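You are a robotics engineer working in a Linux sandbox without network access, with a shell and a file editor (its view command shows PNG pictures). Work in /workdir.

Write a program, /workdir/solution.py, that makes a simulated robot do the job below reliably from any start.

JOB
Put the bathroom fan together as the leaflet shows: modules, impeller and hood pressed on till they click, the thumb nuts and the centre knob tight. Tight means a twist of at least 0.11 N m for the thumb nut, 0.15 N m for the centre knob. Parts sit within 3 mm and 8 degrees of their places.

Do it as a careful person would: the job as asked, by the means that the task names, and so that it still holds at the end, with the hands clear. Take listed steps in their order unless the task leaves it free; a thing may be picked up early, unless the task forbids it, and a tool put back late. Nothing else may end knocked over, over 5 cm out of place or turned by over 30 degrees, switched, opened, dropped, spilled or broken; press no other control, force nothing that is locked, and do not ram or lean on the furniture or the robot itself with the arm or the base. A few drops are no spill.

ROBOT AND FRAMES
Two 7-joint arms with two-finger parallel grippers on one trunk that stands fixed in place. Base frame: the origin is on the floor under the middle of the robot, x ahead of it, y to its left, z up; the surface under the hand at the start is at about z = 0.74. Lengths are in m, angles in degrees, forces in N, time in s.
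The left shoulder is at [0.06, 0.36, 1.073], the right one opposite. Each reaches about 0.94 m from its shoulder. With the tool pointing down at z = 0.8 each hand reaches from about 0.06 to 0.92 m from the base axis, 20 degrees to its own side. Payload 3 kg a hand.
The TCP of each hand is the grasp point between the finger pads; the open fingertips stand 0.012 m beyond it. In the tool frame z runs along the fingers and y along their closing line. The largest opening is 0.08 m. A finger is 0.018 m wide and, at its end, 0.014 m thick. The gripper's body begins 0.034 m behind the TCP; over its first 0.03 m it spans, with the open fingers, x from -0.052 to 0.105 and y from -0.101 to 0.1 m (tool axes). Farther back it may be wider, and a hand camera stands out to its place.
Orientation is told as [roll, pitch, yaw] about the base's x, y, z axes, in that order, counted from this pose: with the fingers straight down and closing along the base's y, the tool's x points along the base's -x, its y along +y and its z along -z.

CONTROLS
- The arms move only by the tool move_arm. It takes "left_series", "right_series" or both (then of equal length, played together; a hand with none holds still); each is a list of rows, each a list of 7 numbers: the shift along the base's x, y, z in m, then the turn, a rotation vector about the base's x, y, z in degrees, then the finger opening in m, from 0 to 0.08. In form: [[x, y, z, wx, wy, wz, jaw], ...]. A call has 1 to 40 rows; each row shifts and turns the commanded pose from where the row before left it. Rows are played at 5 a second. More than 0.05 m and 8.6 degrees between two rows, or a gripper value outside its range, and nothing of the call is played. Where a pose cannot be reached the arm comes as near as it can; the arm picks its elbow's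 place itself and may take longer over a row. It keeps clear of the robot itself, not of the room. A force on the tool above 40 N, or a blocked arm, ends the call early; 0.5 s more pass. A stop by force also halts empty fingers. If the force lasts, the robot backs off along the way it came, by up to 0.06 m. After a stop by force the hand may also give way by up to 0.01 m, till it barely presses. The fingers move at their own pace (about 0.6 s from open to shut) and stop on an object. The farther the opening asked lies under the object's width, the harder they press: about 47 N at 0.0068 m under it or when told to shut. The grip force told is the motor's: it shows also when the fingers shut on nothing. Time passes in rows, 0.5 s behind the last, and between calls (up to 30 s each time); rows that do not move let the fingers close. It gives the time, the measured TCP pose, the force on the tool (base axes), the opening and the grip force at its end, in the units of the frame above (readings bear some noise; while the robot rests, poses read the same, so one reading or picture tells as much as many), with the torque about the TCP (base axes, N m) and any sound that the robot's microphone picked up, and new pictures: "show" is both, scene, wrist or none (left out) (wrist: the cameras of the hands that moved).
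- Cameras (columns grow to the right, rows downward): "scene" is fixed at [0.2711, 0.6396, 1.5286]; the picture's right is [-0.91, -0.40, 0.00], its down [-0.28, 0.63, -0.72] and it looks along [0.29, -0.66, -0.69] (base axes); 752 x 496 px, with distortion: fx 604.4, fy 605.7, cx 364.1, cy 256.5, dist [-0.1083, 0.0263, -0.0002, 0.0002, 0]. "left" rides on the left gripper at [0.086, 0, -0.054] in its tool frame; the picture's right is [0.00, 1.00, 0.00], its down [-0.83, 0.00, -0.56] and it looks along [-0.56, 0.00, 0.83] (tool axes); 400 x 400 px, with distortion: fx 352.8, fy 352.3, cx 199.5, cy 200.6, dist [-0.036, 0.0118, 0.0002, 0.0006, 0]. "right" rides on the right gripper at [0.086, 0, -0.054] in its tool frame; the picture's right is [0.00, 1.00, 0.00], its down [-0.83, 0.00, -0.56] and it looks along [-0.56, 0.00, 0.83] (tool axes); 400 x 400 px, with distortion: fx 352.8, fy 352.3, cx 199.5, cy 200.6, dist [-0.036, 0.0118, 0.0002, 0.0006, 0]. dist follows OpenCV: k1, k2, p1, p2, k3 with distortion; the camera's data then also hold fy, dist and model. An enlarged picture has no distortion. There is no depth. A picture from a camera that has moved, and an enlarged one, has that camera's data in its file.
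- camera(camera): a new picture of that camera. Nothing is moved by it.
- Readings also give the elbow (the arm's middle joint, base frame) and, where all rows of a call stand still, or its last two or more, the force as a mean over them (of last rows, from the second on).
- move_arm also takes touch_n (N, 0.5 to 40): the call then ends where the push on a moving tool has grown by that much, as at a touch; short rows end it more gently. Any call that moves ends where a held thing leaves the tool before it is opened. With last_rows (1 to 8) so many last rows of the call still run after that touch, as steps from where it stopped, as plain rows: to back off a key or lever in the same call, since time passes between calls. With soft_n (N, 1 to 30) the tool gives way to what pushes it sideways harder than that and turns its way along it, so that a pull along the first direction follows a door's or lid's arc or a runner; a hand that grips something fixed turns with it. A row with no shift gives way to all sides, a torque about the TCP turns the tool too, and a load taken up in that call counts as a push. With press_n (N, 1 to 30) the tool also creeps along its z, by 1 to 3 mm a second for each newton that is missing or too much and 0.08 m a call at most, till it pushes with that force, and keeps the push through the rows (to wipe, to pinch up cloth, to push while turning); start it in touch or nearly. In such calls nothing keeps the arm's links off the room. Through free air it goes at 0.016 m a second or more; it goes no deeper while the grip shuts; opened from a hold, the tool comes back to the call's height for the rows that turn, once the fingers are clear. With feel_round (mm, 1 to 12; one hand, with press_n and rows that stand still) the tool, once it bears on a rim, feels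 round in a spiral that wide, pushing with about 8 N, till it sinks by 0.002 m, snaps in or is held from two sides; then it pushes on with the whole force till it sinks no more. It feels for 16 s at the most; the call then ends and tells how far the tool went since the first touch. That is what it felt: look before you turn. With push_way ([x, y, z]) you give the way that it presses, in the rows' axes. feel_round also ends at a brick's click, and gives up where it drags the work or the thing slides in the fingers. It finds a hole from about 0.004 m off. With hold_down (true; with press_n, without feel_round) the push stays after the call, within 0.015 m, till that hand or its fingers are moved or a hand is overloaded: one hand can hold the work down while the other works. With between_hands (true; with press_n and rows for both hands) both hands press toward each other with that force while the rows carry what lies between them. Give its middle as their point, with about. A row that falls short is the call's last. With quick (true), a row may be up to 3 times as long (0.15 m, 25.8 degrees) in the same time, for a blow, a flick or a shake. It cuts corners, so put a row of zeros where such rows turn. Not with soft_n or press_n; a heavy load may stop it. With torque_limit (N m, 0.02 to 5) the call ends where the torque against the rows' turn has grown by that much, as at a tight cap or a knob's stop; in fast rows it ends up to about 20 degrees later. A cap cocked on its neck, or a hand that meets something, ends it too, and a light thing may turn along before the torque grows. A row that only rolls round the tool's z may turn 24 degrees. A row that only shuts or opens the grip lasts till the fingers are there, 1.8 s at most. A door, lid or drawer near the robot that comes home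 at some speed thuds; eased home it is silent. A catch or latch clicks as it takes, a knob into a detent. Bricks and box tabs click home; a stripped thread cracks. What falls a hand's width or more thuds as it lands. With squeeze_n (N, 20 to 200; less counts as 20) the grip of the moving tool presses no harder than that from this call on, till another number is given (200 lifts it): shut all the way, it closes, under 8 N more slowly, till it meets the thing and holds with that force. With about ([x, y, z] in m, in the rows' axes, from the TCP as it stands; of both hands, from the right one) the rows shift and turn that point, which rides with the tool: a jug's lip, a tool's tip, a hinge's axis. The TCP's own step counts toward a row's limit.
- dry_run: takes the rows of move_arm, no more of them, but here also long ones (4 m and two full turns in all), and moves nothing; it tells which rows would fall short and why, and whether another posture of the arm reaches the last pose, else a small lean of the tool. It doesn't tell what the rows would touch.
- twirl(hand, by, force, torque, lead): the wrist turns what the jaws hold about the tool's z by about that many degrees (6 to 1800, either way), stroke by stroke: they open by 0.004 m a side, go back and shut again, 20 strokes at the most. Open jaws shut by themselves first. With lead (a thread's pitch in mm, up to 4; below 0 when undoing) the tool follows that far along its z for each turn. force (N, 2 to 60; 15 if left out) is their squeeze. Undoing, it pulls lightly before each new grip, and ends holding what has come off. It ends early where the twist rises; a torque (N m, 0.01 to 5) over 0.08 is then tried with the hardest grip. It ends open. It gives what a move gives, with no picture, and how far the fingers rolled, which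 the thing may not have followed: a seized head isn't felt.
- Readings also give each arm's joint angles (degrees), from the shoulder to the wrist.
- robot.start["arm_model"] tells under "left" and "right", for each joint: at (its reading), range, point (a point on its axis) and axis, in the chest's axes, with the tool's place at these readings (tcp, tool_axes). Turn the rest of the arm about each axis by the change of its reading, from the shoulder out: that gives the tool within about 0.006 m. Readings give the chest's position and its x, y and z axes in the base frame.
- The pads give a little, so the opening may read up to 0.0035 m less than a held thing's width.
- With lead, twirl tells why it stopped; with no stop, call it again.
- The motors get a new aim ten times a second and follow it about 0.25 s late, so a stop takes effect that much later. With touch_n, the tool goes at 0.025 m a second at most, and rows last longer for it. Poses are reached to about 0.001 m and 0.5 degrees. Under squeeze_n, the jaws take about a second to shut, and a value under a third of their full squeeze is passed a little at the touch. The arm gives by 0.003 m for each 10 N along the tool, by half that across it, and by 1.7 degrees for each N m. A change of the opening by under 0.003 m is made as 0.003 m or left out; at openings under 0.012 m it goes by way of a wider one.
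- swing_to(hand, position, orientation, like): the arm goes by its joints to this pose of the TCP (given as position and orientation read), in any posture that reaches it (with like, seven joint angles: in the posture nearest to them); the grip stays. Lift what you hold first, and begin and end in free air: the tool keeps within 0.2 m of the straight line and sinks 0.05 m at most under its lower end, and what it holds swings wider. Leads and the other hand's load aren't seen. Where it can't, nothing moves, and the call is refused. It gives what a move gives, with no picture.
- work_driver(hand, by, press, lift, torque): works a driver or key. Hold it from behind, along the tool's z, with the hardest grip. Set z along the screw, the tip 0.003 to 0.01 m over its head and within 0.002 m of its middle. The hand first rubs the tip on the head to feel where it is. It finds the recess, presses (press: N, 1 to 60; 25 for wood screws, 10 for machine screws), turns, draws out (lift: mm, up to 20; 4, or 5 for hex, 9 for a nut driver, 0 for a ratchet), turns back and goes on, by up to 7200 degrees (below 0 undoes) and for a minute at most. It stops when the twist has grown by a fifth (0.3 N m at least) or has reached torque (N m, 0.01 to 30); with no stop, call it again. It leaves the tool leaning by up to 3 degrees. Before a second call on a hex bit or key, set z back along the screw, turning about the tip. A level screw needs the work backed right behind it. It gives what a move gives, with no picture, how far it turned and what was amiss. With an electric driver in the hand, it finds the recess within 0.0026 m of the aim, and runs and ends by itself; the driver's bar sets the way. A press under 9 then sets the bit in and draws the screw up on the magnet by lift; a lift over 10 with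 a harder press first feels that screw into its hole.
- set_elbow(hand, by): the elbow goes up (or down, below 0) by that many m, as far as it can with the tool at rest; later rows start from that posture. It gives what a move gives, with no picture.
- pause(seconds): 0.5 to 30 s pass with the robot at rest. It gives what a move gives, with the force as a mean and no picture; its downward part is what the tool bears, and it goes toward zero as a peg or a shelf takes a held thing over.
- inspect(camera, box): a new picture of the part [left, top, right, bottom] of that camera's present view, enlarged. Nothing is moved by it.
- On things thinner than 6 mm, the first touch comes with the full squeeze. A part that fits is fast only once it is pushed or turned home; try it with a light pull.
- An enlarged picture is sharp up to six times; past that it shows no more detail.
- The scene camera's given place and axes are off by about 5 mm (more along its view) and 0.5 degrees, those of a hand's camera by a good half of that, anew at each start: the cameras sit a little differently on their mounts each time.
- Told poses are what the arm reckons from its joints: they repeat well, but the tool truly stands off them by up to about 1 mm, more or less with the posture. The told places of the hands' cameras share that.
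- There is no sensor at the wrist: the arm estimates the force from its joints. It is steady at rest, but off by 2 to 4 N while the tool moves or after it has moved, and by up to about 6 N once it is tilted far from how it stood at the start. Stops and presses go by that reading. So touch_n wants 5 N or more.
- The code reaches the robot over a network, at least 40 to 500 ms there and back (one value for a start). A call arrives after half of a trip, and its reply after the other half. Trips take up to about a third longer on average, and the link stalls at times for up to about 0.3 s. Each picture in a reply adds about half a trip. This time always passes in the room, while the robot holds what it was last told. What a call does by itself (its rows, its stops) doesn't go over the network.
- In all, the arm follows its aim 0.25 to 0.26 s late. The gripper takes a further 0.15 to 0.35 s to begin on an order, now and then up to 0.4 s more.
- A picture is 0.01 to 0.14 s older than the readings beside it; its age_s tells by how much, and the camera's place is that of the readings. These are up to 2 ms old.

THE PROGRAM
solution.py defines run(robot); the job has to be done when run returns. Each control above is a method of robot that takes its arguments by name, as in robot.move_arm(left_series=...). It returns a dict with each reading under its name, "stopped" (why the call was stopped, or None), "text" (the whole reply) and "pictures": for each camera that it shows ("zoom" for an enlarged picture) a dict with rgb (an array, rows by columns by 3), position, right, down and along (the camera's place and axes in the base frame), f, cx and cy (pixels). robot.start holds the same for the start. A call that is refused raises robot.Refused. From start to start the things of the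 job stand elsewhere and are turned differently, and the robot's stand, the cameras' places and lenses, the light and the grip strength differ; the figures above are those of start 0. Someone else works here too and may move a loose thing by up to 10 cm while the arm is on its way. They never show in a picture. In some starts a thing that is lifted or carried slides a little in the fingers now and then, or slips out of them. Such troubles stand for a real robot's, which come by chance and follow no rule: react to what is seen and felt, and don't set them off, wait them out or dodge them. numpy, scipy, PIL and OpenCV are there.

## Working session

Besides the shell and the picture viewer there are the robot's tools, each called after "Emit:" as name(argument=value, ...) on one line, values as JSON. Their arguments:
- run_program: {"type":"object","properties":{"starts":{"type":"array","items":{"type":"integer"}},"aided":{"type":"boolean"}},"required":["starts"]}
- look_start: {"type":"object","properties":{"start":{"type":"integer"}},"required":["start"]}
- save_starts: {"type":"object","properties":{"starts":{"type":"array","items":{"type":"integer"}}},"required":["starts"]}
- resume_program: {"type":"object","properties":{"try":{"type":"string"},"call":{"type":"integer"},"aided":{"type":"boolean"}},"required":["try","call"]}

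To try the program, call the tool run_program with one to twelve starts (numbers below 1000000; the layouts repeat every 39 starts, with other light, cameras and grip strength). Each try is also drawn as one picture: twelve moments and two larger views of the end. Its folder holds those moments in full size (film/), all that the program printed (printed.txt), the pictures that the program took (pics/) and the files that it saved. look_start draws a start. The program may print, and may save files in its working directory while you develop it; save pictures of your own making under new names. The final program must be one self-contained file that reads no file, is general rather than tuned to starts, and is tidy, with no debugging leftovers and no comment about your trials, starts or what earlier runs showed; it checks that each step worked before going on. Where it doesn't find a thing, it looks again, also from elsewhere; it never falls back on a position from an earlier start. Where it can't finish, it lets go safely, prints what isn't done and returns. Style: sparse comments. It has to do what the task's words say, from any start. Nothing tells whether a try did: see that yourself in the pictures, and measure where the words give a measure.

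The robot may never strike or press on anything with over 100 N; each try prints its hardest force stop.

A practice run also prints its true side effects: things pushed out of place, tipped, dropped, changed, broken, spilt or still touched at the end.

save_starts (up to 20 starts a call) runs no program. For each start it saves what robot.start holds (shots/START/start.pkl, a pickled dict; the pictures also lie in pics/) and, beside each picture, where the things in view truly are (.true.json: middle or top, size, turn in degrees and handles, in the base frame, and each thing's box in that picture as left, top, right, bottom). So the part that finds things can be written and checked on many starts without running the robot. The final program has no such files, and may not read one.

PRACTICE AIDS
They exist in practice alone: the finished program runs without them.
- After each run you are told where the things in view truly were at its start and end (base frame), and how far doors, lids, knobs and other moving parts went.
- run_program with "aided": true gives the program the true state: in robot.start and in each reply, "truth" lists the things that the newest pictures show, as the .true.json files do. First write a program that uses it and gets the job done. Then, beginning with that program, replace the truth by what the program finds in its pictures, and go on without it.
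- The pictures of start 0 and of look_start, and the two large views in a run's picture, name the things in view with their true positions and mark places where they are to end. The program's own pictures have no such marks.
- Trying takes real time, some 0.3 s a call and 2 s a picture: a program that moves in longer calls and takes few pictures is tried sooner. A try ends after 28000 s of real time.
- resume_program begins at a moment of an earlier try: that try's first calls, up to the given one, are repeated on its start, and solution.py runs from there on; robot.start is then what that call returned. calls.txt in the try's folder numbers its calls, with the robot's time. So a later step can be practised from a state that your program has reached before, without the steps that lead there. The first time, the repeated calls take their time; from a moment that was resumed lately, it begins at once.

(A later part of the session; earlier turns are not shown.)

```bash
cd /workdir; cat dev/src/10_geom* dev/src/20_models*
```

```text
"""Puts the bathroom fan together.

Lengths are in mm and angles in degrees, in the base frame with z counted from the table top.
Poses are 4 x 4 matrices.
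"""
import itertools
import re
from collections import namedtuple
from contextlib import suppress
from copy import copy
from dataclasses import dataclass, replace

import cv2
import numpy as np
from numpy.linalg import inv, norm
from scipy.spatial import ConvexHull
from scipy.spatial.transform import Rotation

TABLE = np.array([0.0, 0.0, 740.0])
X, Y, Z = np.eye(3)


class Trouble(Exception):
    """A step did not work."""


class Lost(Trouble):
    """A thing is nowhere to be seen."""


# ---------------------------------------------------------------- geometry

def shift(x=0.0, y=0.0, z=0.0):
    pose = np.eye(4)
    pose[:3, 3] = x, y, z
    return pose


def turn(x=0.0, y=0.0, z=0.0):
    pose = np.eye(4)
    pose[:3, :3] = cv2.Rodrigues(np.radians([x, y, z]).astype(float))[0]
    return pose


def flat(x, y, z=0.0, yaw=0.0):
    return shift(x, y, z) @ turn(z=yaw)


DOWN = turn(y=180)


def tool(x, y, z, yaw=0.0, tilt=0.0):
    """A hand pose. A positive tilt lowers the camera's side."""
    return flat(x, y, z, yaw) @ turn(y=-tilt) @ DOWN


def place(pose, points):
    return np.asarray(points, float) @ pose[:3, :3].T + pose[:3, 3]


def place_all(poses, points):
    return points @ poses[:, :3, :3].transpose(0, 2, 1) + poses[:, None, :3, 3]


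def spun(pose, angle, centre):
    """A pose turned about the vertical through a point."""
    return flat(*centre[:2], 0, angle) @ shift(*-np.asarray(centre[:2])) @ pose


def level(pose, z):
    return shift(z=z - pose[2, 3]) @ pose


def rotvec(pose):
    return Rotation.from_matrix(pose[:3, :3]).as_rotvec(degrees=True)


def wrap(angle, period=360.0):
    return (angle + period / 2) % period - period / 2


def heading(vector):
    return np.degrees(np.arctan2(vector[..., 1], vector[..., 0]))


def lean(pose):
    return np.degrees(np.arccos(np.clip(pose[..., 2, 2], -1, 1)))


def lying(pose):
    return 45 < lean(pose) < 135


def apart(a, b):
    return norm((a - b)[..., :2], axis=-1)


def excess(value, limit):
    return np.maximum(value - limit, 0)


def spoke(angles):
    a = np.radians(angles)
    return np.stack([np.cos(a), np.sin(a), 0 * a], -1)


def block(xs, ys, zs):
    return np.array(list(itertools.product(xs, ys, zs)), float)


def lattice(xs, ys, zs, step):
    """Points all over the surface of a block."""
    points = block(*(np.linspace(a, b, int(np.ceil((b - a) / step)) + 1) for a, b in (xs, ys, zs)))
    return points[np.any((points == points.min(0)) | (points == points.max(0)), 1)]


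def drum(radius, low, high, at=(0, 0), n=16):
    rim = spoke(np.arange(n) * 360 / n) * radius + (*at[:2], 0)
    return np.vstack([rim + low * Z, rim + high * Z])


class Shape:
    """A body made of convex solids, each given by its corners."""

    def __init__(self, *solids):
        self.solids = solids
        self.faces = [np.unique(ConvexHull(solid).equations.round(4), axis=0) for solid in solids]
        self.corners = np.vstack(solids)
        self.middle = (self.corners.min(0) + self.corners.max(0)) / 2
        self.radius = norm(self.corners - self.middle, axis=1).max()

    def hides(self, pose, points, eye):
        """Which points the body keeps from the eye. Its own skin hides nothing."""
        points, eye = place(inv(pose), points), place(inv(pose), eye)
        hidden = np.zeros(len(points), bool)
        for faces in self.faces:
            a, b = (p @ faces[:, :3].T + faces[:, 3] + 0.9 for p in (points, eye))
            crossing = a / np.where(a == b, 1, a - b)
            enter = np.where(a > 0, np.where(b > 0, 1, crossing), 0).max(1)
            hidden |= enter < np.where((a <= 0) & (b > 0), crossing, 1).min(1)
        return hidden

# ---------------------------------------------------------------- what the parts look like
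# An edge model has one row per sample: point, tangent, outward direction, the normals of the two
# faces that meet there (equal for a marking), and the colour by which inside exceeds outside.

BRIGHT = np.ones(3) / 3
DARK = -BRIGHT
GREEN = np.array([-0.5, 1.0, -0.5])
BLUE = np.array([-0.8, 0.0, 0.8])
WARM = -BLUE
ANY = np.zeros(3)


def samples(points, tangent, out, face, other, colour):
    return np.stack(np.broadcast_arrays(points, tangent, out, face, other, colour), 1).astype(float)


def circle(radius, z, colour, face=None, at=(0, 0), angles=None, inward=False, facing=Z):
    """A marking on a level face or, with face, the outline of a cylinder's end."""
    out = spoke(np.arange(0, 360, 7.5) if angles is None else np.asarray(angles, float))
    points, tangent = out * radius + (*at[:2], z), np.cross(Z, out)
    if face is None:
        return samples(points, tangent, -out if inward else out, facing, facing, colour)
    return samples(points, tangent, out + face, face, out, colour)


def line(a, b, out, colour, faces=(Z, Z), n=8, margin=0.12):
    a, b = np.array(a, float), np.array(b, float)
    points = a + np.outer(np.linspace(margin, 1 - margin, n), b - a)
    return samples(points, (b - a) / norm(b - a), out, *faces, colour)


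def oblong(width, depth, z, colour, face=None, at=(0, 0), n=8, margin=0.12):
    half, rows = np.array([width, depth, 0]) / 2, []
    for out in (X, Y, -X, -Y):
        middle, along = out * half + (*at[:2], z), np.cross(Z, out) * half
        kind = (out, colour, (Z, Z)) if face is None else (out + face, colour, (face, out))
        rows.append(line(middle - along, middle + along, *kind, n, margin))
    return np.vstack(rows)


def rounded(points, tangent, face, other, rounding, colour):
    """The outline of the rounded edge between two faces, in three facets."""
    rows = []
    for a in (0, 30, 60):
        first, middle, last = (face * c + other * s for c, s, _ in spoke(a + np.array([0, 15, 30])))
        rows.append(samples(points + rounding * (middle - face - other), tangent, middle, first, last, colour))
    return np.vstack(rows)


def mantle(radius, low, high, colour):
    return np.vstack([line(*(spoke(a) * radius + np.outer((low, high), Z)), spoke(a), colour,
                           (spoke(a - 8), spoke(a + 8)), int(3 + (high - low) / 4)) for a in range(0, 360, 15)])


def cylinder(radius, height, rounding, colour):
    out = spoke(np.arange(0, 360, 7.5))
    ends = [rounded(out * radius + z * Z, np.cross(Z, out), face, out, rounding, colour)
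            for z, face in ((0, -Z), (height, Z))]
    return np.vstack([*ends, mantle(radius, rounding, height - rounding, colour)])


def cuboid(xs, ys, zs, rounding, colour):
    ends, axes, rows = np.array([xs, ys, zs], float), np.eye(3), []
    for k, i, j in itertools.product(range(3), (0, 1), (0, 1)):
        u, v = (k + 1) % 3, (k + 2) % 3
        along = np.outer(np.interp(np.linspace(0.12, 0.88, 10), (0, 1), ends[k]), axes[k])
        faces = axes[u] * (2 * i - 1), axes[v] * (2 * j - 1)
        rows.append(rounded(along + axes[u] * ends[u, i] + axes[v] * ends[v, j], axes[k], *faces, rounding, colour))
    return np.vstack(rows)


STUDS = spoke(np.array([90, 210, 330])) * 55
SOCKETS = {"timer module": (-53, 57), "humidity module": (53, 57), "capacitor": (0, -61)}
PITCH = 0.8
TINTS = {"timer module": GREEN, "humidity module": BLUE}


def plate_edges():
    rows = [oblong(163.9, 163.9, 19.9, DARK, n=14), oblong(181.6, 181.6, 0.2, BRIGHT, -Z, n=10),
            circle(13.6, 15.5, WARM, Z, SOCKETS["capacitor"]),
            circle(10.55, 15.5, X, at=SOCKETS["capacitor"], inward=True)]
    for name, tint in TINTS.items():
        rows.append(oblong(25.1, 11, 13.8, DARK, at=SOCKETS[name], n=6, margin=0.2))
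        rows.append(oblong(35.7, 21.7, 13.8, tint, Z, SOCKETS[name], 7))
    for a in range(0, 360, 30):
        rows.append(circle(39.8, 4.1, DARK, angles=a + np.linspace(7, 23, 4)))
        rows.append(circle(25.95, 4.1, DARK, angles=a + np.linspace(8, 22, 3), inward=True))
        for out in (spoke(a + 90), spoke(a - 90)):
            ends = np.outer((26, 40), spoke(a)) + 1.65 * out + 4.8 * Z
            rows.append(line(*ends, out + Z, BRIGHT, (Z, out), 3, 0.25))
    return np.vstack(rows)


def plate_shape():
    walls = [place(turn(z=a), block((82, 84.5), (-84.5, 84.5), (4, 20))) for a in range(0, 360, 90)]
    studs = [drum(radius, 4, top, stud, 8) for stud in STUDS for radius, top in ((7.5, 10), (2.7, 37))]
    sockets = [block((-18, 18), (-11, 11), (4, 14)) + (*SOCKETS[name], 0) for name in TINTS]
    return Shape(block((-91, 91), (-91, 91), (0, 4)), drum(13.6, 4, 15.5, SOCKETS["capacitor"]),
                 *walls, *studs, *sockets)


def motor_edges():
    out = spoke(np.arange(0, 360, 7.5))
    rows = [circle(20.85, 35.7, ANY, Z), circle(6, 39.4, ANY, angles=range(0, 360, 15)),
            *(samples(out * 21 + z * Z, np.cross(Z, out), way, out, out, WARM) for z, way in ((18.6, -Z), (30.8, Z)))]
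    for stud in STUDS:
        a = heading(stud)
        rows.append(circle(3.25, 14.3, DARK, at=stud, angles=range(0, 360, 20)))
        rows.append(circle(9.55, 14.3, ANY, Z, stud, a + np.linspace(-115, 115, 20)))
        rows.append(circle(9.55, 14.3, BRIGHT, -Z, stud, a + np.linspace(-115, 115, 12)))
        for out in (spoke(a + 90), spoke(a - 90)):
            rows.append(line(*(np.outer((30, 48), spoke(a)) + 7.05 * out + 14.3 * Z), out + Z, ANY, (Z, out), 6))
    return np.vstack(rows)


def motor_shape():
    arms = [np.vstack([drum(9.4, 11, 14.3, stud, 8), drum(5, 11, 14.3, n=4)]) for stud in STUDS]
    return Shape(drum(21, 0, 35.7), drum(3, 35, 57.5, n=8), *arms)


def knob_edges():
    return np.vstack([circle(12.5, 14.6, ANY), circle(12.5, 14.6, ANY, Z), circle(12.6, 0.2, ANY, -Z),
                      circle(12.5, 0, ANY, facing=-Z), circle(3.3, 0, ANY, facing=-Z), mantle(12.9, 0.5, 12.5, ANY)])


def hood_edges():
    out = spoke(np.add.outer(np.arange(0, 360, 45), (12, 22.5, 33)).ravel())
    rows = [oblong(177.7, 177.7, 77.7, BRIGHT, Z, n=32, margin=0.02), mantle(3, 114, 121.5, DARK),
            samples(out * 49.6 + 77.8 * Z, np.cross(Z, out), Z - out, Z, -out, BRIGHT)]
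    for radius, side in itertools.product((22.2, 29.17, 36.14, 43.1), (out, -out)):
        rows.append(samples(out * radius + side * 1.35 + 78.1 * Z, np.cross(Z, out), Z + side, Z, side, BRIGHT))
    for a, side in itertools.product(range(0, 360, 45), (90, -90)):
        ends = np.outer((25.7, 46.6), spoke(a)) + 1.68 * spoke(a + side) + 78.1 * Z
        rows.append(line(*ends, spoke(a + side) + Z, BRIGHT, (Z, spoke(a + side)), 4, 0))
    return np.vstack(rows)


def module_edges(name):
    return np.vstack([cuboid((-18.05, 18.05), (-11, 11), (8.8, 36), 1.5, TINTS[name]),
                      cuboid((-11.9, 11.9), (-4.9, 4.9), (0, 9.1), 0.7, DARK - TINTS[name] / 2)])


def leaflet_edges():
    foot, top = np.array([-45.0, 0, 0]), np.array([148.0, 0, 265])
    face = (np.cross(top - foot, Y) / norm(top - foot),) * 2
    sides = [line(foot + 210 * out, top + 210 * out, out, BRIGHT, face, 30, 0.02) for out in (Y, -Y)]
    return np.vstack([line(foot - 210 * Y, foot + 210 * Y, foot - top, BRIGHT, face, 30, 0.02), *sides])


def leaflet_shape():
    slope = np.linspace((-45, 0), (148, 265), 7)
    return Shape(*(np.vstack([block([x], (-210, 210), (0, z)) for x, z in pair]) for pair in zip(slope, slope[1:])))


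# Tones are logarithms of brightness, red over blue and green over both, relative to the table,
# followed by how much each may vary.
TABLE_TONE = (0, 0, 0, 0.35, 0.05, 0.05)
WHITE = (0.55, 0.07, 0, 0.2, 0.06, 0.05)
STEEL = (0.22, 0.09, 0, 0.25, 0.04, 0.05)
BLACK = (-1.1, 0.05, 0, 0.45, 0.15, 0.1)


@dataclass(eq=False)
class Kind:
    name: str
    shape: Shape
    edges: np.ndarray
    patches: tuple           # the height at which they are seen, then rings: inner and outer radius, tone
    period: int = 0          # the turn after which it is the same again; 0 if round
    count: int = 1
    grip: float = 0.0        # height of the TCP on it
    widths: tuple = ()       # where it is held, along its x, y and z
    squeeze: float = 40.0
    soft: bool = False       # goes oval in the grip
    rests: tuple = (np.eye(4),)
    tumbles: int = 20        # how far a fall may tip it; 90 if it is the same either way up

    @property
    def round_grip(self):
        return self.widths[0] == self.widths[1]

    @property
    def bulky(self):
        return self.shape.radius > 45

    @property
    def least_seen(self):
        return max(20, self.shape.radius / 3)


def module(name, tone):
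    shape = Shape(block((-18, 18), (-11, 11), (8.8, 36)), block((-12, 12), (-5, 5), (0, 8.8)))
    rests = np.eye(4), shift(z=11) @ turn(x=90) @ shift(z=-22), shift(z=18) @ turn(y=90) @ shift(z=-22)
    return Kind(name, shape, module_edges(name), (18, (0, 11, tone), (32, 38, TABLE_TONE)), 180,
                grip=33, widths=(36, 22, 36), squeeze=200, rests=rests, tumbles=180)


PLATE = Kind("back plate", plate_shape(), plate_edges(),
             (4, (0, 21, WHITE), (29, 37, (-0.2, 0.07, 0, 0.35, 0.07, 0.05)), (44, 70, WHITE),
              (115, 140, TABLE_TONE)), 360)
HOOD = Kind("hood", Shape(block((-89, 89), (-89, 89), (0, 78)), drum(15, 78, 97), drum(3, 97, 122, n=8)),
            hood_edges(), (78, (22, 47, (0.15, 0.07, 0, 0.25, 0.07, 0.05)), (55, 84, WHITE), (130, 160, TABLE_TONE)),
            90, grip=95, widths=(30, 30), squeeze=200)
LEAFLET = Kind("leaflet", leaflet_shape(), leaflet_edges(), (), 360)
DISC = Kind("front disc", Shape(drum(72, 0, 3, n=24), drum(20, 3, 16)),
            np.vstack([circle(71.6, 3, BRIGHT, Z), circle(71.6, 0, WARM, -Z), circle(3.58, 16, DARK)]),
            (3, (24, 66, (0.53, 0.19, 0.03, 0.2, 0.06, 0.05)), (77, 84, TABLE_TONE)), grip=18, widths=(40, 40),
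            tumbles=50)
MAT = Kind("filter mat", Shape(drum(60, 0, 4.2, n=24), drum(24, 4, 15)),
           np.vstack([circle(60.3, 4.7, DARK, Z), circle(56.25, 4.4, BRIGHT), circle(24.1, 14.8, DARK, Z),
                      circle(24.05, 4.2, DARK, -Z)]),
           (8, (0, 21, BLACK), (30, 50, (0.3, -0.18, 0, 0.2, 0.07, 0.05))), grip=18, widths=(48, 48),
           tumbles=50)
IMPELLER = Kind("impeller", Shape(drum(17, 0, 25.3), drum(48, 0, 14.5)),
                np.vstack([circle(3.37, 24.9, DARK), circle(17, 24.9, ANY, Z)]),
                (16, (0, 38, (-0.12, -0.68, 0.38, 0.35, 0.2, 0.12))), grip=28.5, widths=(34, 34), squeeze=200,
                tumbles=60)
MOTOR = Kind("motor", motor_shape(), motor_edges(), (35, (0, 19, STEEL), (36, 46, TABLE_TONE)), 120,
             grip=28, widths=(42, 42), tumbles=40)
TIMER = module("timer module", (-0.08, -0.08, 0.52, 0.35, 0.12, 0.15))
HUMIDITY = module("humidity module", (-0.03, -0.8, 0.02, 0.35, 0.22, 0.1))
CAPACITOR = Kind("capacitor", Shape(drum(10, 0, 34)),
                 np.vstack([cylinder(10, 34, 2, WARM), circle(7, 34.2, DARK)]),
                 (22, (0, 9, (-0.15, 1.0, 0, 0.4, 0.4, 0.08)), (28, 34, TABLE_TONE)), grip=34, widths=(20, 20, 34),
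                 tumbles=180)
NUT = Kind("thumb nut", Shape(drum(10, 0, 12)),
           np.vstack([cylinder(10.1, 12, 1.1, WARM), circle(2.65, 11.6, DARK, Z)]),
           (9, (0, 8, (-0.06, 0.8, 0.22, 0.4, 0.3, 0.08)), (16, 21, TABLE_TONE)), count=3, grip=14, widths=(20, 20, 12),
           tumbles=90)
BUSH = Kind("rubber bush", Shape(drum(8, 0, 10)), cylinder(8, 10, 1.4, DARK),
            (6, (0, 6, BLACK), (14, 19, TABLE_TONE)), count=3, grip=13.5, widths=(16, 16, 10),
            squeeze=20, soft=True, tumbles=90)
KNOB = Kind("centre knob", Shape(drum(13, 0, 14.6)), knob_edges(), (15, (0, 10, STEEL), (19, 24, TABLE_TONE)),
            grip=16, widths=(26, 26, 17), tumbles=180)
LANDMARKS = (PLATE, HOOD, LEAFLET)
KINDS = (*LANDMARKS, DISC, MAT, IMPELLER, TIMER, HUMIDITY, CAPACITOR, NUT, BUSH, MOTOR, KNOB)
```

```bash
cd /workdir; cat dev/src/30_vision*; cat dev/dbg.py; cat tmp/f.sh
```

```text
# ---------------------------------------------------------------- measuring in pictures

Match = namedtuple("Match", "view points pixels normals seen")
Fit = namedtuple("Fit", "pose support seen")
GRID = np.stack(np.meshgrid(np.arange(260, 1160, 2), np.arange(-800, 800, 2), [0]), -1)[:, :, 0]


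def camera_pose(picture):
    u, _, v = np.linalg.svd(np.array([picture[k] for k in ("right", "down", "along")], float).T)
    pose = shift(*(np.array(picture["position"]) * 1000 - TABLE))
    pose[:3, :3] = u @ v
    return pose


class View:
    """An undistorted picture, its camera, and the shapes and poses of what may stand in the way."""

    def __init__(self, picture, mount, blockers):
        self.told = camera_pose(picture)
        self.pose = self.told @ mount
        self.f, self.centre = picture["f"], np.array([picture["cx"], picture["cy"]])
        self.image = cv2.GaussianBlur(picture["rgb"].astype(np.float32), (0, 0), 0.8)
        self.size = np.array(self.image.shape[1::-1])
        self.blockers = blockers

    def project(self, points):
        local = (points - self.pose[:3, 3]) @ self.pose[:3, :3]
        return local[..., :2] / np.maximum(local[..., 2:], 1.0) * self.f + self.centre

    def scale(self, point):
        return self.f / norm(point - self.pose[:3, 3])

    def shows(self, pixels):
        return np.all((pixels > 3) & (pixels < self.size - 4), -1)

    def uncovered(self, floor=0.0, ignored=()):
        """Marks the pixels that show nothing known above some height."""
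        mask = np.ones(self.image.shape[:2], np.float32)
        for shape, pose in self.blockers:
            for solid in (place(pose, solid) for solid in shape.solids):
                if solid[:, 2].max() > floor + 1 and shape not in ignored:
                    solid[:, 2] = np.maximum(solid[:, 2], floor)
                    pixels = np.clip(self.project(solid), -9000, 9000)
                    cv2.fillConvexPoly(mask, cv2.convexHull(pixels.round().astype(np.int32)), 0)
        return cv2.erode(mask, np.ones((3, 3)))


def sample(image, pixels):
    pixels = pixels.astype(np.float32)
    return cv2.remap(image, pixels[..., 0], pixels[..., 1], cv2.INTER_LINEAR, borderMode=cv2.BORDER_REPLICATE)


def ring_mean(values, inner, outer):
    """The mean of values on the grid over a ring about each place."""
    steps = np.arange(-(outer // 2), outer // 2 + 1) * 2
    distance = np.hypot(*np.meshgrid(steps, steps))
    ring = ((distance >= inner) & (distance <= outer)).astype(np.float32)
    return cv2.filter2D(values, -1, ring / ring.sum())


def peaks(score, ground, least, spacing, most):
    found = []
    while len(found) < most and score.max() > least:
        found.append(ground.reshape(-1, 3)[score.argmax()])
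        score = score * (apart(ground, found[-1]) >= spacing)
    return found


def candidates(view, kind, ground=GRID):
    """Places where the picture has a kind's colours, the likeliest first: on the bare table, or on some ground."""
    free = view.uncovered()
    tones = np.log(view.image + 12) @ np.array([BRIGHT, (1, 0, -1), GREEN], np.float32).T
    half = len(free) // 2
    far = tones[half:][free[half:] > 0]
    if not len(far):
        return []
    low, high = np.percentile(far[:, 0], (10, 45))
    tones -= np.median(far[(far[:, 0] >= low) & (far[:, 0] <= high)], 0)
    z, *rings = kind.patches
    if ground is not GRID:
        free = view.uncovered(ignored=[other.shape for other in (PLATE, MOTOR, IMPELLER, HOOD, DISC)])
        rings = [ring for ring in rings if ring[2] is not TABLE_TONE]
    pixels = view.project(ground + z * Z)
    shown, score = sample(free, pixels) * view.shows(pixels), 1.0
    for inner, outer, tone in rings:
        like = np.exp(-0.5 * np.sum(((tones - tone[:3]) / tone[3:]) ** 2, 2)).astype(np.float32)
        seen, alike = (ring_mean(part, inner, outer) for part in (shown, shown * sample(like, pixels)))
        score = score * np.maximum(alike, 0) / np.maximum(seen, 0.4 if tone is TABLE_TONE else 0.85)
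    most = kind.count + (1 if ground is GRID else 4)
    return peaks(score ** (1 / len(rings)), ground, 0.3, kind.shape.radius + 4, most)


def oddities(view, kind, ground):
    """Places on the flat parts of some ground where the picture has edges that run all ways."""
    pixels = view.project(ground + 3 * Z)
    floors, areas = np.unique(ground[..., 2].round(), return_counts=True)
    shown = sum(sample(cv2.erode(view.uncovered(floor), np.ones((7, 7))), pixels)
                * cv2.erode(np.float32(np.abs(ground[..., 2] - floor) < 1), np.ones((3, 3)))
                for floor in floors[areas > 2200]) * view.shows(pixels)
    slope, angle = cv2.cartToPolar(*np.gradient(np.log(view.image + 12).mean(2)))
    busy, a, b = (ring_mean(shown * sample(np.clip(slope - 0.025, 0, 0.1) * part, pixels), 0, kind.shape.radius + 2)
                  for part in (1, np.cos(2 * angle), np.sin(2 * angle)))
    return peaks(busy - np.hypot(a, b), ground, 0.002, kind.shape.radius + 10, 8)


def visible(view, kind, pose):
    """The model's samples that the camera sees, with their pixels and outward normals there."""
    eye, points = view.pose[:3, 3], place(pose, kind.edges[:, 0])
    tangent, out, face, other = np.moveaxis(kind.edges[:, 1:5] @ pose[:3, :3].T, 1, 0)
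    sight = (points - eye) / norm(points - eye, axis=1, keepdims=True)
    a, b = np.sum(sight * face, 1), np.sum(sight * other, 1)
    pixels = view.project(points)
    keep = np.where(np.all(face == other, 1), a < -0.1, a * b < 0) & view.shows(pixels)
    for shape, at in [(kind.shape, pose), *view.blockers]:
        near = keep & (norm(np.cross(sight, place(at, shape.middle) - eye), axis=1) < shape.radius)
        if near.any():
            keep[near] = ~shape.hides(at, points[near], eye)
    along = view.project(points + 0.1 * tangent) - pixels
    normals = along[:, ::-1] * (1, -1) / (norm(along, axis=1, keepdims=True) + 1e-9)
    normals *= np.sign(np.sum(normals * (view.project(points + 0.1 * out) - pixels), 1))[:, None]
    return kind.edges[keep], pixels[keep], normals[keep]


def contrast(step, colours):
    """Strength of a colour step (samples x trials x rgb) in the sense that each sample expects."""
    signed = np.einsum("nsk,nk->ns", step, colours)
    return np.where(colours.any(1)[:, None], signed, norm(step, axis=2) / 2)


def match(view, kind, pose, window):
    """Looks across each visible sample for its edge."""
    edges, pixels, normals = visible(view, kind, pose)
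    if not len(edges):
        return Match(view, edges[:, 0], pixels, normals, 0)
    steps = np.arange(-window - 1, window + 1.01, 0.5)
    track = pixels[:, None] + normals[:, None] * steps[:, None]
    aside = normals[:, None, ::-1] * (1.5, -1.5)
    profile = sum(sample(view.image, track + k * aside) for k in (-1, 0, 1)) / 3
    strength = contrast(profile[:, :-2] - profile[:, 2:], edges[:, 5])
    best = np.argmax(strength[:, 1:-1], 1) + 1
    a, b, c = (strength[np.arange(len(best)), best + k] for k in (-1, 0, 1))
    offset = steps[best + 1] + 0.25 * np.clip((a - c) / np.minimum(a - 2 * b + c, -1e-6), -2, 2)
    good = (b > 2.0) & (b >= a) & (b >= c)
    return Match(view, edges[good, 0], (pixels + normals * offset[:, None])[good], normals[good], len(edges))


def residuals(matches, pose):
    """By how many pixels a model misses the edges that were found for it."""
    return np.concatenate([np.sum((m.view.project(place(pose, m.points)) - m.pixels) * m.normals, 1) for m in matches])


def nudge(step):
    return shift(*step[:3]) @ turn(*step[3:])


def adjust(misses, start, spread, width):
    """Robust Gauss-Newton on misses(x), with x held near zero by its expected spread."""
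    x, free = start.copy(), np.flatnonzero(spread)
    for _ in range(3):
        miss = misses(x)
        slope = np.stack([(misses(x + 0.01 * np.eye(len(x))[k]) - miss) / 0.01 for k in free], 1)
        weight = 0.3 / (1 + (miss / width) ** 2) / width ** 2
        prior = 1 / spread[free] ** 2
        x[free] -= np.linalg.solve(slope.T @ (slope * weight[:, None]) + np.diag(prior),
                                   slope.T @ (weight * miss) + prior * x[free])
    return x


def fit(views, kind, pose, spread, reach=2.0, frame=None):
    """Refines a pose that is within reach mm. spread: how far it may shift and turn in frame's axes."""
    middle = place(pose, kind.shape.middle)
    frame = shift(*middle) if frame is None else frame
    spread, x, rest, scale = np.array(spread, float), np.zeros(6), inv(frame) @ pose, views[0].scale(middle)

    def misses(x):
        return residuals(matches, frame @ nudge(x) @ rest)

    for window in np.geomspace(max(3.0, reach * scale), max(2.5, 0.4 * scale), 5):
        matches = [match(view, kind, frame @ nudge(x) @ rest, window) for view in views]
        x = adjust(misses, x, spread, max(0.6, window / 4))
    seen = sum(found.seen for found in matches)
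    return Fit(frame @ nudge(x) @ rest, np.sum(np.abs(misses(x)) < max(1.0, 0.25 * scale)) / max(seen, 1), seen)


def merit(found):
    return (2 * found.support - 1) * found.seen / (found.seen + 40)


def agreement(view, image, kind, pose, offsets, blur, mask=None):
    """How well a model's edges agree with a blurred picture at each of some shifts."""
    shown, _, normals = visible(view, kind, pose)
    if len(shown) < 8:
        return np.zeros(len(offsets))
    shown, normals = shown[::1 + len(shown) // 120], normals[::1 + len(shown) // 120, None]
    pixels = view.project(place(pose, shown[:, 0])[:, None] + offsets)
    step = sample(image, pixels - normals * blur) - sample(image, pixels + normals * blur)
    votes = np.tanh(contrast(step, shown[:, 5]) / 20) * view.shows(pixels)
    if mask is not None:
        votes = 0.3 + (votes - 0.3) * sample(mask, pixels)
    return votes.sum(0) / (len(shown) + 8)


def snap(view, kind, poses, reach, steps=12):
    """The best of some poses, each tried at level shifts of up to reach mm."""
    scale = view.scale(poses[0][:3, 3])
    blur = max(1.0, reach * scale / steps)
    image = cv2.GaussianBlur(view.image, (0, 0), blur * 0.7)
    grid = np.arange(-reach, reach + 0.01, blur / scale)
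    offsets = block(grid, grid, [0])
    scores = np.array([agreement(view, image, kind, pose, offsets, blur) for pose in poses])
    pose, offset = np.unravel_index(scores.argmax(), scores.shape)
    return shift(*offsets[offset]) @ poses[pose]


def settle(view, kind, poses, reach, steps=12, doubt=0.05):
    """Finds a thing within reach mm of one of some poses. Its height is known but for some doubt."""
    pose = snap(view, kind, poses, reach, steps)
    if reach > 25:
        pose = snap(view, kind, [spun(pose, a, pose[:3, 3]) for a in range(-6, 7, 2)], reach / 6)
    spread = 5, 5, doubt, 0, 0, 3 if kind.period or lean(pose) > 10 else 0
    found = fit([view], kind, pose, spread, 2 + reach / 40 + doubt / 5)
    return found._replace(pose=level(found.pose, pose[2, 3]))


def attitudes(kind):
    """Turns about its middle in which a thing may have come to rest after a fall."""
    step = 10 if kind.tumbles < 90 else 22.5 if kind.period else 15
    spins = np.arange(0, kind.period or 1, min(step, 700 / kind.shape.radius))
    for tilt in np.arange(0, kind.tumbles + 1, step):
        ways = np.linspace(0, 360, max(1, round(360 * spoke(tilt)[1] / step)), endpoint=False)
        for way, spin in itertools.product(ways, spins):
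            yield turn(z=way) @ turn(x=tilt) @ turn(z=spin) @ shift(*-kind.shape.middle * Z)


def tumble(views, kind, spot, relief):
    """Finds a thing that lies anyhow about a spot, from one or several sides."""
    reach, extent = min(30, 6 + 0.7 * kind.shape.radius), np.ptp(kind.shape.corners, axis=0)
    grid = np.linspace(-reach, reach, 19)
    box, sheet, step = block(grid, grid, grid), block(grid, grid, [0]), grid[1] - grid[0]
    borne = relief.clearance((spot + box)[:, None], 6) < extent.max() / 2 + 5
    box = box[(borne & (relief.headroom(kind, spot + box) > extent.min() / 2 - 3)) | ~box.any(1)]
    poses = [shift(*spot) @ attitude for attitude in attitudes(kind)]
    scores = np.zeros((len(poses), len(box)), np.float32) - np.float32(norm(box, axis=1) / reach / 50)
    for view in views:
        # A shift along the line of sight changes nothing, so a sheet of shifts across it stands for the whole box.
        axes = np.linalg.svd([spot - view.pose[:3, 3]])[2][::-1]
        cell = np.clip(((box @ axes[:2].T + reach) / step).round().astype(int), 0, len(grid) - 1) @ (len(grid), 1)
        blur = max(1.0, 0.8 * step * view.scale(spot))
        image, bare = cv2.GaussianBlur(view.image, (0, 0), blur * 0.7), copy(view)
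        mask, bare.blockers = cv2.erode(view.uncovered(spot[2] + 5), np.ones((int(blur),) * 2)), []
        for pose, score in zip(poses, scores):
            score += agreement(bare, image, kind, pose, sheet @ axes, blur, mask)[cell]
    if kind.bulky:
        scores -= lean(np.array(poses))[:, None] / 400 * len(views)
    fits = []
    for k in np.argsort(-scores.max(1))[:8 * len(views)]:
        pose = fit(views, kind, shift(*box[scores[k].argmax()]) @ poses[k], (3, 3, 3, 12, 12, 12), 1.5 * step).pose
        own = [fit([view], kind, pose, (0.4, 0.4, 0.4, 0, 0, 0), 1.0) for view in views]
        seen = sum(found.seen for found in own)
        fits.append(Fit(pose, sum(found.support * found.seen for found in own) / max(seen, 1), seen))
    return max(fits, key=lambda found: (found.support - 0.35) * found.seen)


def calibrate(views, kind, pose, mount):
    """The camera's true seat on its mount, from several views of one thing that stands on the table."""
    spread = np.array([3, 3, 6, 0.3, 0.3, 0.3] + [9, 9, 0, 0, 0, 9] + [0.25, 0.25, 0.25] * len(views), float)
    x = np.concatenate([mount[:3, 3], rotvec(mount), np.zeros(len(spread) - 6)])
    own = [fit([view], kind, snap(view, kind, [pose], 22), (5, 5, 8, 0.5, 0.5, 2), 4.0).pose for view in views]
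    matches = [match(view, kind, at, 2.5) for view, at in zip(views, own)]

    def misses(x):
        for view, error in zip(views, x[12:].reshape(-1, 3)):
            view.pose = shift(*error) @ view.told @ nudge(x[:6])
        return residuals(matches, pose @ nudge(x[6:12]))

    for width in (8.0, 2.0, 0.6):
        x = adjust(misses, x, spread, width)
    return nudge(x[:6]), pose @ nudge(x[6:12]), np.median(np.abs(misses(x)))


# ======================================== DEV ONLY
import functools, traceback, pickle, time
np.set_printoptions(suppress=True,precision=1,linewidth=200)
_LOG=open('log.txt','w'); _ST=dict(t=0,truth=[],n=0,depth=0,pic=0,full=None)
def _log(*a): print(f"{_ST['t']:6.1f} #{_ST['n']}",' '*_ST['depth'],*a,file=_LOG,flush=True)
def _fmt(p): return f"{np.round(p[:3,3],1)} y{heading(p[:3,0]):.0f} l{lean(p):.0f}"
def _hand(a,p): return f"{a.side[0]}{np.round(p[:3,3],1)} y{a.yaw(p):.0f} t{lean(p@DOWN):.0f}"
def _true(kind,pose):
    c=[t for t in _ST['truth'] if t['name'].replace('fan ','')==kind.name]
    if not c or kind is LEAFLET: return ''
    m=place(pose,kind.shape.middle*Z); t=min(c,key=lambda t:norm(np.array(t['centre'])*1000-TABLE-m)); q=np.array(t['centre'])*1000-TABLE
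    if kind is MOTOR: q=q-14*spoke(t['yaw']+90)
    if 'module' in kind.name: m=place(pose,(0,0,18))
    return f"err{np.round(m-q,1)} tilt{t['tilt']}"
class _Robot:
    def __init__(s,r): s.r=r; s.start=r.start; s.Refused=r.Refused
    def __getattr__(s,n):
        def f(**k):
            r=getattr(s.r,n)(**k); _ST['n']+=1; _ST['t']=r.get('clock',_ST['t'])
            if r.get('pictures'): _ST['pic']+=1
            _ST['r']=r
            if r.get('truth'): _ST['truth']=r['truth']
            x=[l[:130] for l in r['text'].split('\n') if n=='move_arm' and not l.startswith(('left_','right_','chest','clock','stops so far')) and 'allow a turn' not in l and 'as much as was asked' not in l]
            if x: _log('  >',x)
            return r
        return f
_fit=fit
def fit(views,kind,pose,*a,**k):
    f=_fit(views,kind,pose,*a,**k); _ST['last']=(views,kind,f); _ST.setdefault('fits',[]).append((views,kind,f)); return f
_tumble=tumble
def tumble(views,kind,spot,relief):
    t0=time.process_time(); f=_tumble(views,kind,spot,relief); _ST['fits']=[]
    _log('tumble',len(views),kind.name,spot,f"{f.support:.2f}/{f.seen}",_fmt(f.pose),_true(kind,f.pose),f"{time.process_time()-t0:.0f}s"); _draw('tumble%d'%len(views),views,kind,f)
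    pickle.dump(dict(kind=kind.name,spot=spot,truth=_ST['truth'],views=[{**v.__dict__,'image':v.image.round().astype(np.uint8),'blockers':[(s.solids,p) for s,p in v.blockers]} for v in views]),open(f"tumble_{_ST['n']}.pkl",'wb'))
    return f
def _draw(tag,views,kind,f):
    ims=[]
    for view in views:
        im=view.image.clip(0,255).astype(np.uint8); ims.append(im)
        for u in visible(view,kind,f.pose)[1]: cv2.circle(im,tuple((u*16).astype(int)),12,(255,0,0),-1,cv2.LINE_AA,4)
        cv2.putText(im,f"{_ST['n']} {tag} {f.support:.2f}/{f.seen}",(3,14),0,.5,(255,255,0),1)
    cv2.imwrite(f"x_{_ST['n']:04d}_{tag}_{kind.name.split()[-1]}.jpg",np.hstack(ims)[...,::-1])
def _wrap(cls,name,pre=None,post=None,fits=False):
    g=getattr(cls,name)
    def f(s,*a,**k):
        if pre and (m:=str(pre(s,*a,**k))): _log(name,m)
        _ST['depth']+=1
        if fits: _ST['fits']=[]
        try: r=g(s,*a,**k)
        except Trouble as e: _log('!!',name,e); raise
        finally:
            _ST['depth']-=1
            if fits and _ST['fits']:
                v,kd,ft=max(_ST['fits'],key=lambda q:q[2].support) if name in('identify','see_load') else _ST['fits'][-1]
                _log(name,kd.name,f"{ft.support:.2f}/{ft.seen}",_fmt(ft.pose),_true(kd,ft.pose)); _draw(name,v,kd,ft); _ST['fits']=[]
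        if post: _log(name,post(s,r,*a,**k))
        return r
    setattr(cls,name,f)
_wrap(Bench,'see',fits=True); _wrap(Bench,'identify',fits=True); _wrap(Bench,'find_leaflet',fits=True)
def _tf(a,kind,pose):
    c=[t for t in _ST['truth'] if t['name'].replace('fan ','')==kind.name]
    if not c: return ''
    m=place(pose,kind.shape.middle*Z); t=min(c,key=lambda t:norm(np.array(t['centre'])*1000-TABLE-m)); q=np.array(t['centre'])*1000-TABLE
    if kind is MOTOR: q=q-14*spoke(t['yaw']+90)
    return np.round((m-q-_ST.get('perr',0)*np.array([1,1,0]))@a.level_frame[:3,:3],1)
def _pre_load(s,*a): _ST['prior']=s.arm.load.pose; return ''
_wrap(Bench,'see_load',_pre_load,fits=True,post=lambda s,r,*a:f"{r} ERR {s.arm.load.kind.name.split()[-1]} prior{_tf(s.arm,s.arm.load.kind,_ST['prior'])} raw{_tf(s.arm,s.arm.load.kind,_ST['last'][2].pose)} used{_tf(s.arm,s.arm.load.kind,s.arm.load.pose)} hold {s.arm.hold[:3,3]} gap {s.arm.gap:.1f}")
_wrap(Bench,'take_hold',lambda s,p:f"{p.thing.kind.name} {_hand(p.arm,p.grasp)} cost {p.cost:.0f}",lambda s,r,p:f"{r} hold {s.arm.hold[:3,3]} gap {s.arm.gap:.1f} J{s.arm.joints.round().astype(int)}" if r else r,True)
def _perr(s,r,*a):
    o=next((h for h in s.all_of(HOOD) if h.mounted),s.plate); c=[t for t in _ST['truth'] if o.kind.name in t['name']]
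    if c: _ST['perr']=o.pose[:3,3]-(np.array(c[0]['centre'])*1000-TABLE)
    return f"{r} J{s.arm.joints.round().astype(int)}"
_wrap(Job,'locate',post=_perr)
_wrap(Bench,'calibrate',post=lambda s,r,p:f"{s.arm.side} {s.arm.mount[:3,3]} {rotvec(s.arm.mount).round(2).tolist()} {_fmt(p.pose)} {_true(PLATE,p.pose)}")
_wrap(Bench,'examine',post=lambda s,r,*a:r and _fmt(r.pose)); _wrap(Bench,'put_down',lambda s,g:_hand(s.arm,g@inv(s.arm.hold))); _wrap(Bench,'seek',lambda s,t:t.kind.name); _wrap(Bench,'ferry',lambda s,t,*a:t.kind.name+' '+_fmt(t.pose)); _wrap(Bench,'rummage',lambda s,k:k.name); _wrap(Bench,'scan',lambda s,k:_hand(s.arm,s.arm.pose))
_wrap(Job,'install',lambda s,t:_save(s,t)); _wrap(Job,'slide',lambda s,t:t); _wrap(Job,'recover',lambda s:'RECOVER'); _wrap(Job,'sits',fits=True,post=lambda s,r,*a:r); _wrap(Job,'start_over',lambda s,t:'OVER')
_wrap(Job,'insert',lambda s,t,sp:_hand(s.arm,s.goal(t)@sp@inv(s.arm.hold)))
_wrap(Arm,'feel',post=lambda s,r,*a:f"{r} off{(s.pose-a[0])[:2,3]} z {s.at[2]:.1f} part {s.load.pose[2,3] if s.load else 0:.1f} F{s.force} gap {s.gap:.1f}")
_wrap(Job,'press',post=lambda s,r,f,rest:f"z {s.arm.at[2]:.1f} part {s.arm.load.pose[2,3] if s.arm.load else 0:.1f} F{s.arm.force-rest} gap {s.arm.gap:.1f} {s.arm.clicked}")
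_wrap(Arm,'twirl',post=lambda s,r,*a:f"{a} {r} {s.at} y{s.yaw(s.pose):.0f} {s.stop if not r[1] else ''} gap {s.gap:.1f}")
def _rel(job,seat):
    a=job.arm; a.picture(a.at,30)
    P=[t for t in _ST['truth'] if 'plate' in t['name'] or ('hood' in t['name'] and seat.kind is KNOB)]; N=[t for t in _ST['truth'] if t['name']==seat.kind.name]
    if not P or not N: return ''
    N=min(N,key=lambda t:norm(np.array(t['centre'])*1000-TABLE-a.at)); return f"fan {P[0]['yaw']} rel {wrap(N['yaw']-P[0]['yaw']):.0f} z {N['centre'][2]}"
_wrap(Job,'tighten',_rel,lambda s,r,t:_rel(s,t)+f" twist {r:.2f} {s.arm.clicked}")
_wrap(Arm,'unwind',lambda s:f"J{s.joints}",lambda s,r:f"J{s.joints} {s.stop}")
def _save(job,seat):
    st=dict(things=[(t.kind.name,t.pose,t.mounted) for t in job.things],arms=[(a.mount,a.aim,a.jaw) for a in job.arms],arm=job.arms.index(job.arm),
      seats=[(t.done,job.things.index(t.part) if t.part in job.things else None) for t in job.seats],inland=cv2.resize(job.inland,None,fx=.2,fy=.2).astype(np.uint8))
    pickle.dump(st,open(f"state_{_ST['n']}.pkl",'wb')); return '======== '+seat.kind.name
def _load(job,st):
    K={k.name:k for k in KINDS}; job.things=[Thing(K[n],p,m) for n,p,m in st['things']]; job.arm=job.arms[st['arm']]
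    for a,(m,aim,jaw) in zip(job.arms,st['arms']): a.mount,a.aim,a.jaw=m,aim,jaw
    for t,(d,p) in zip(job.seats,st['seats']): t.done,t.part=d,(None if p is None else job.things[p])
    job.inland=cv2.resize(st['inland'],None,fx=5,fy=5).astype(np.float32)
_run=run
def run(robot):
    try: _run(_Robot(robot))
    except Exception as e: _log(traceback.format_exc()); print('CRASH',repr(e))
    finally: _log('pictures',_ST['pic'],'cpu',time.process_time())
#!/bin/bash
# f.sh run from to
grep -E "TEST DROP|leads [0-9]|MISS|UNSEEN|tumble 3|GAVE|take_hold [a-zF]|put_down|!! (take|ferry|see|put)" runs/$1/log.txt | awk -v a=$2 -v b=$3 '{n=substr($2,2)+0; if(n>=a&&n<=b){$1="";print}}' | sed -E 's/array|[0-9]+s$|centre |  +//g' | cut -c1-125
```

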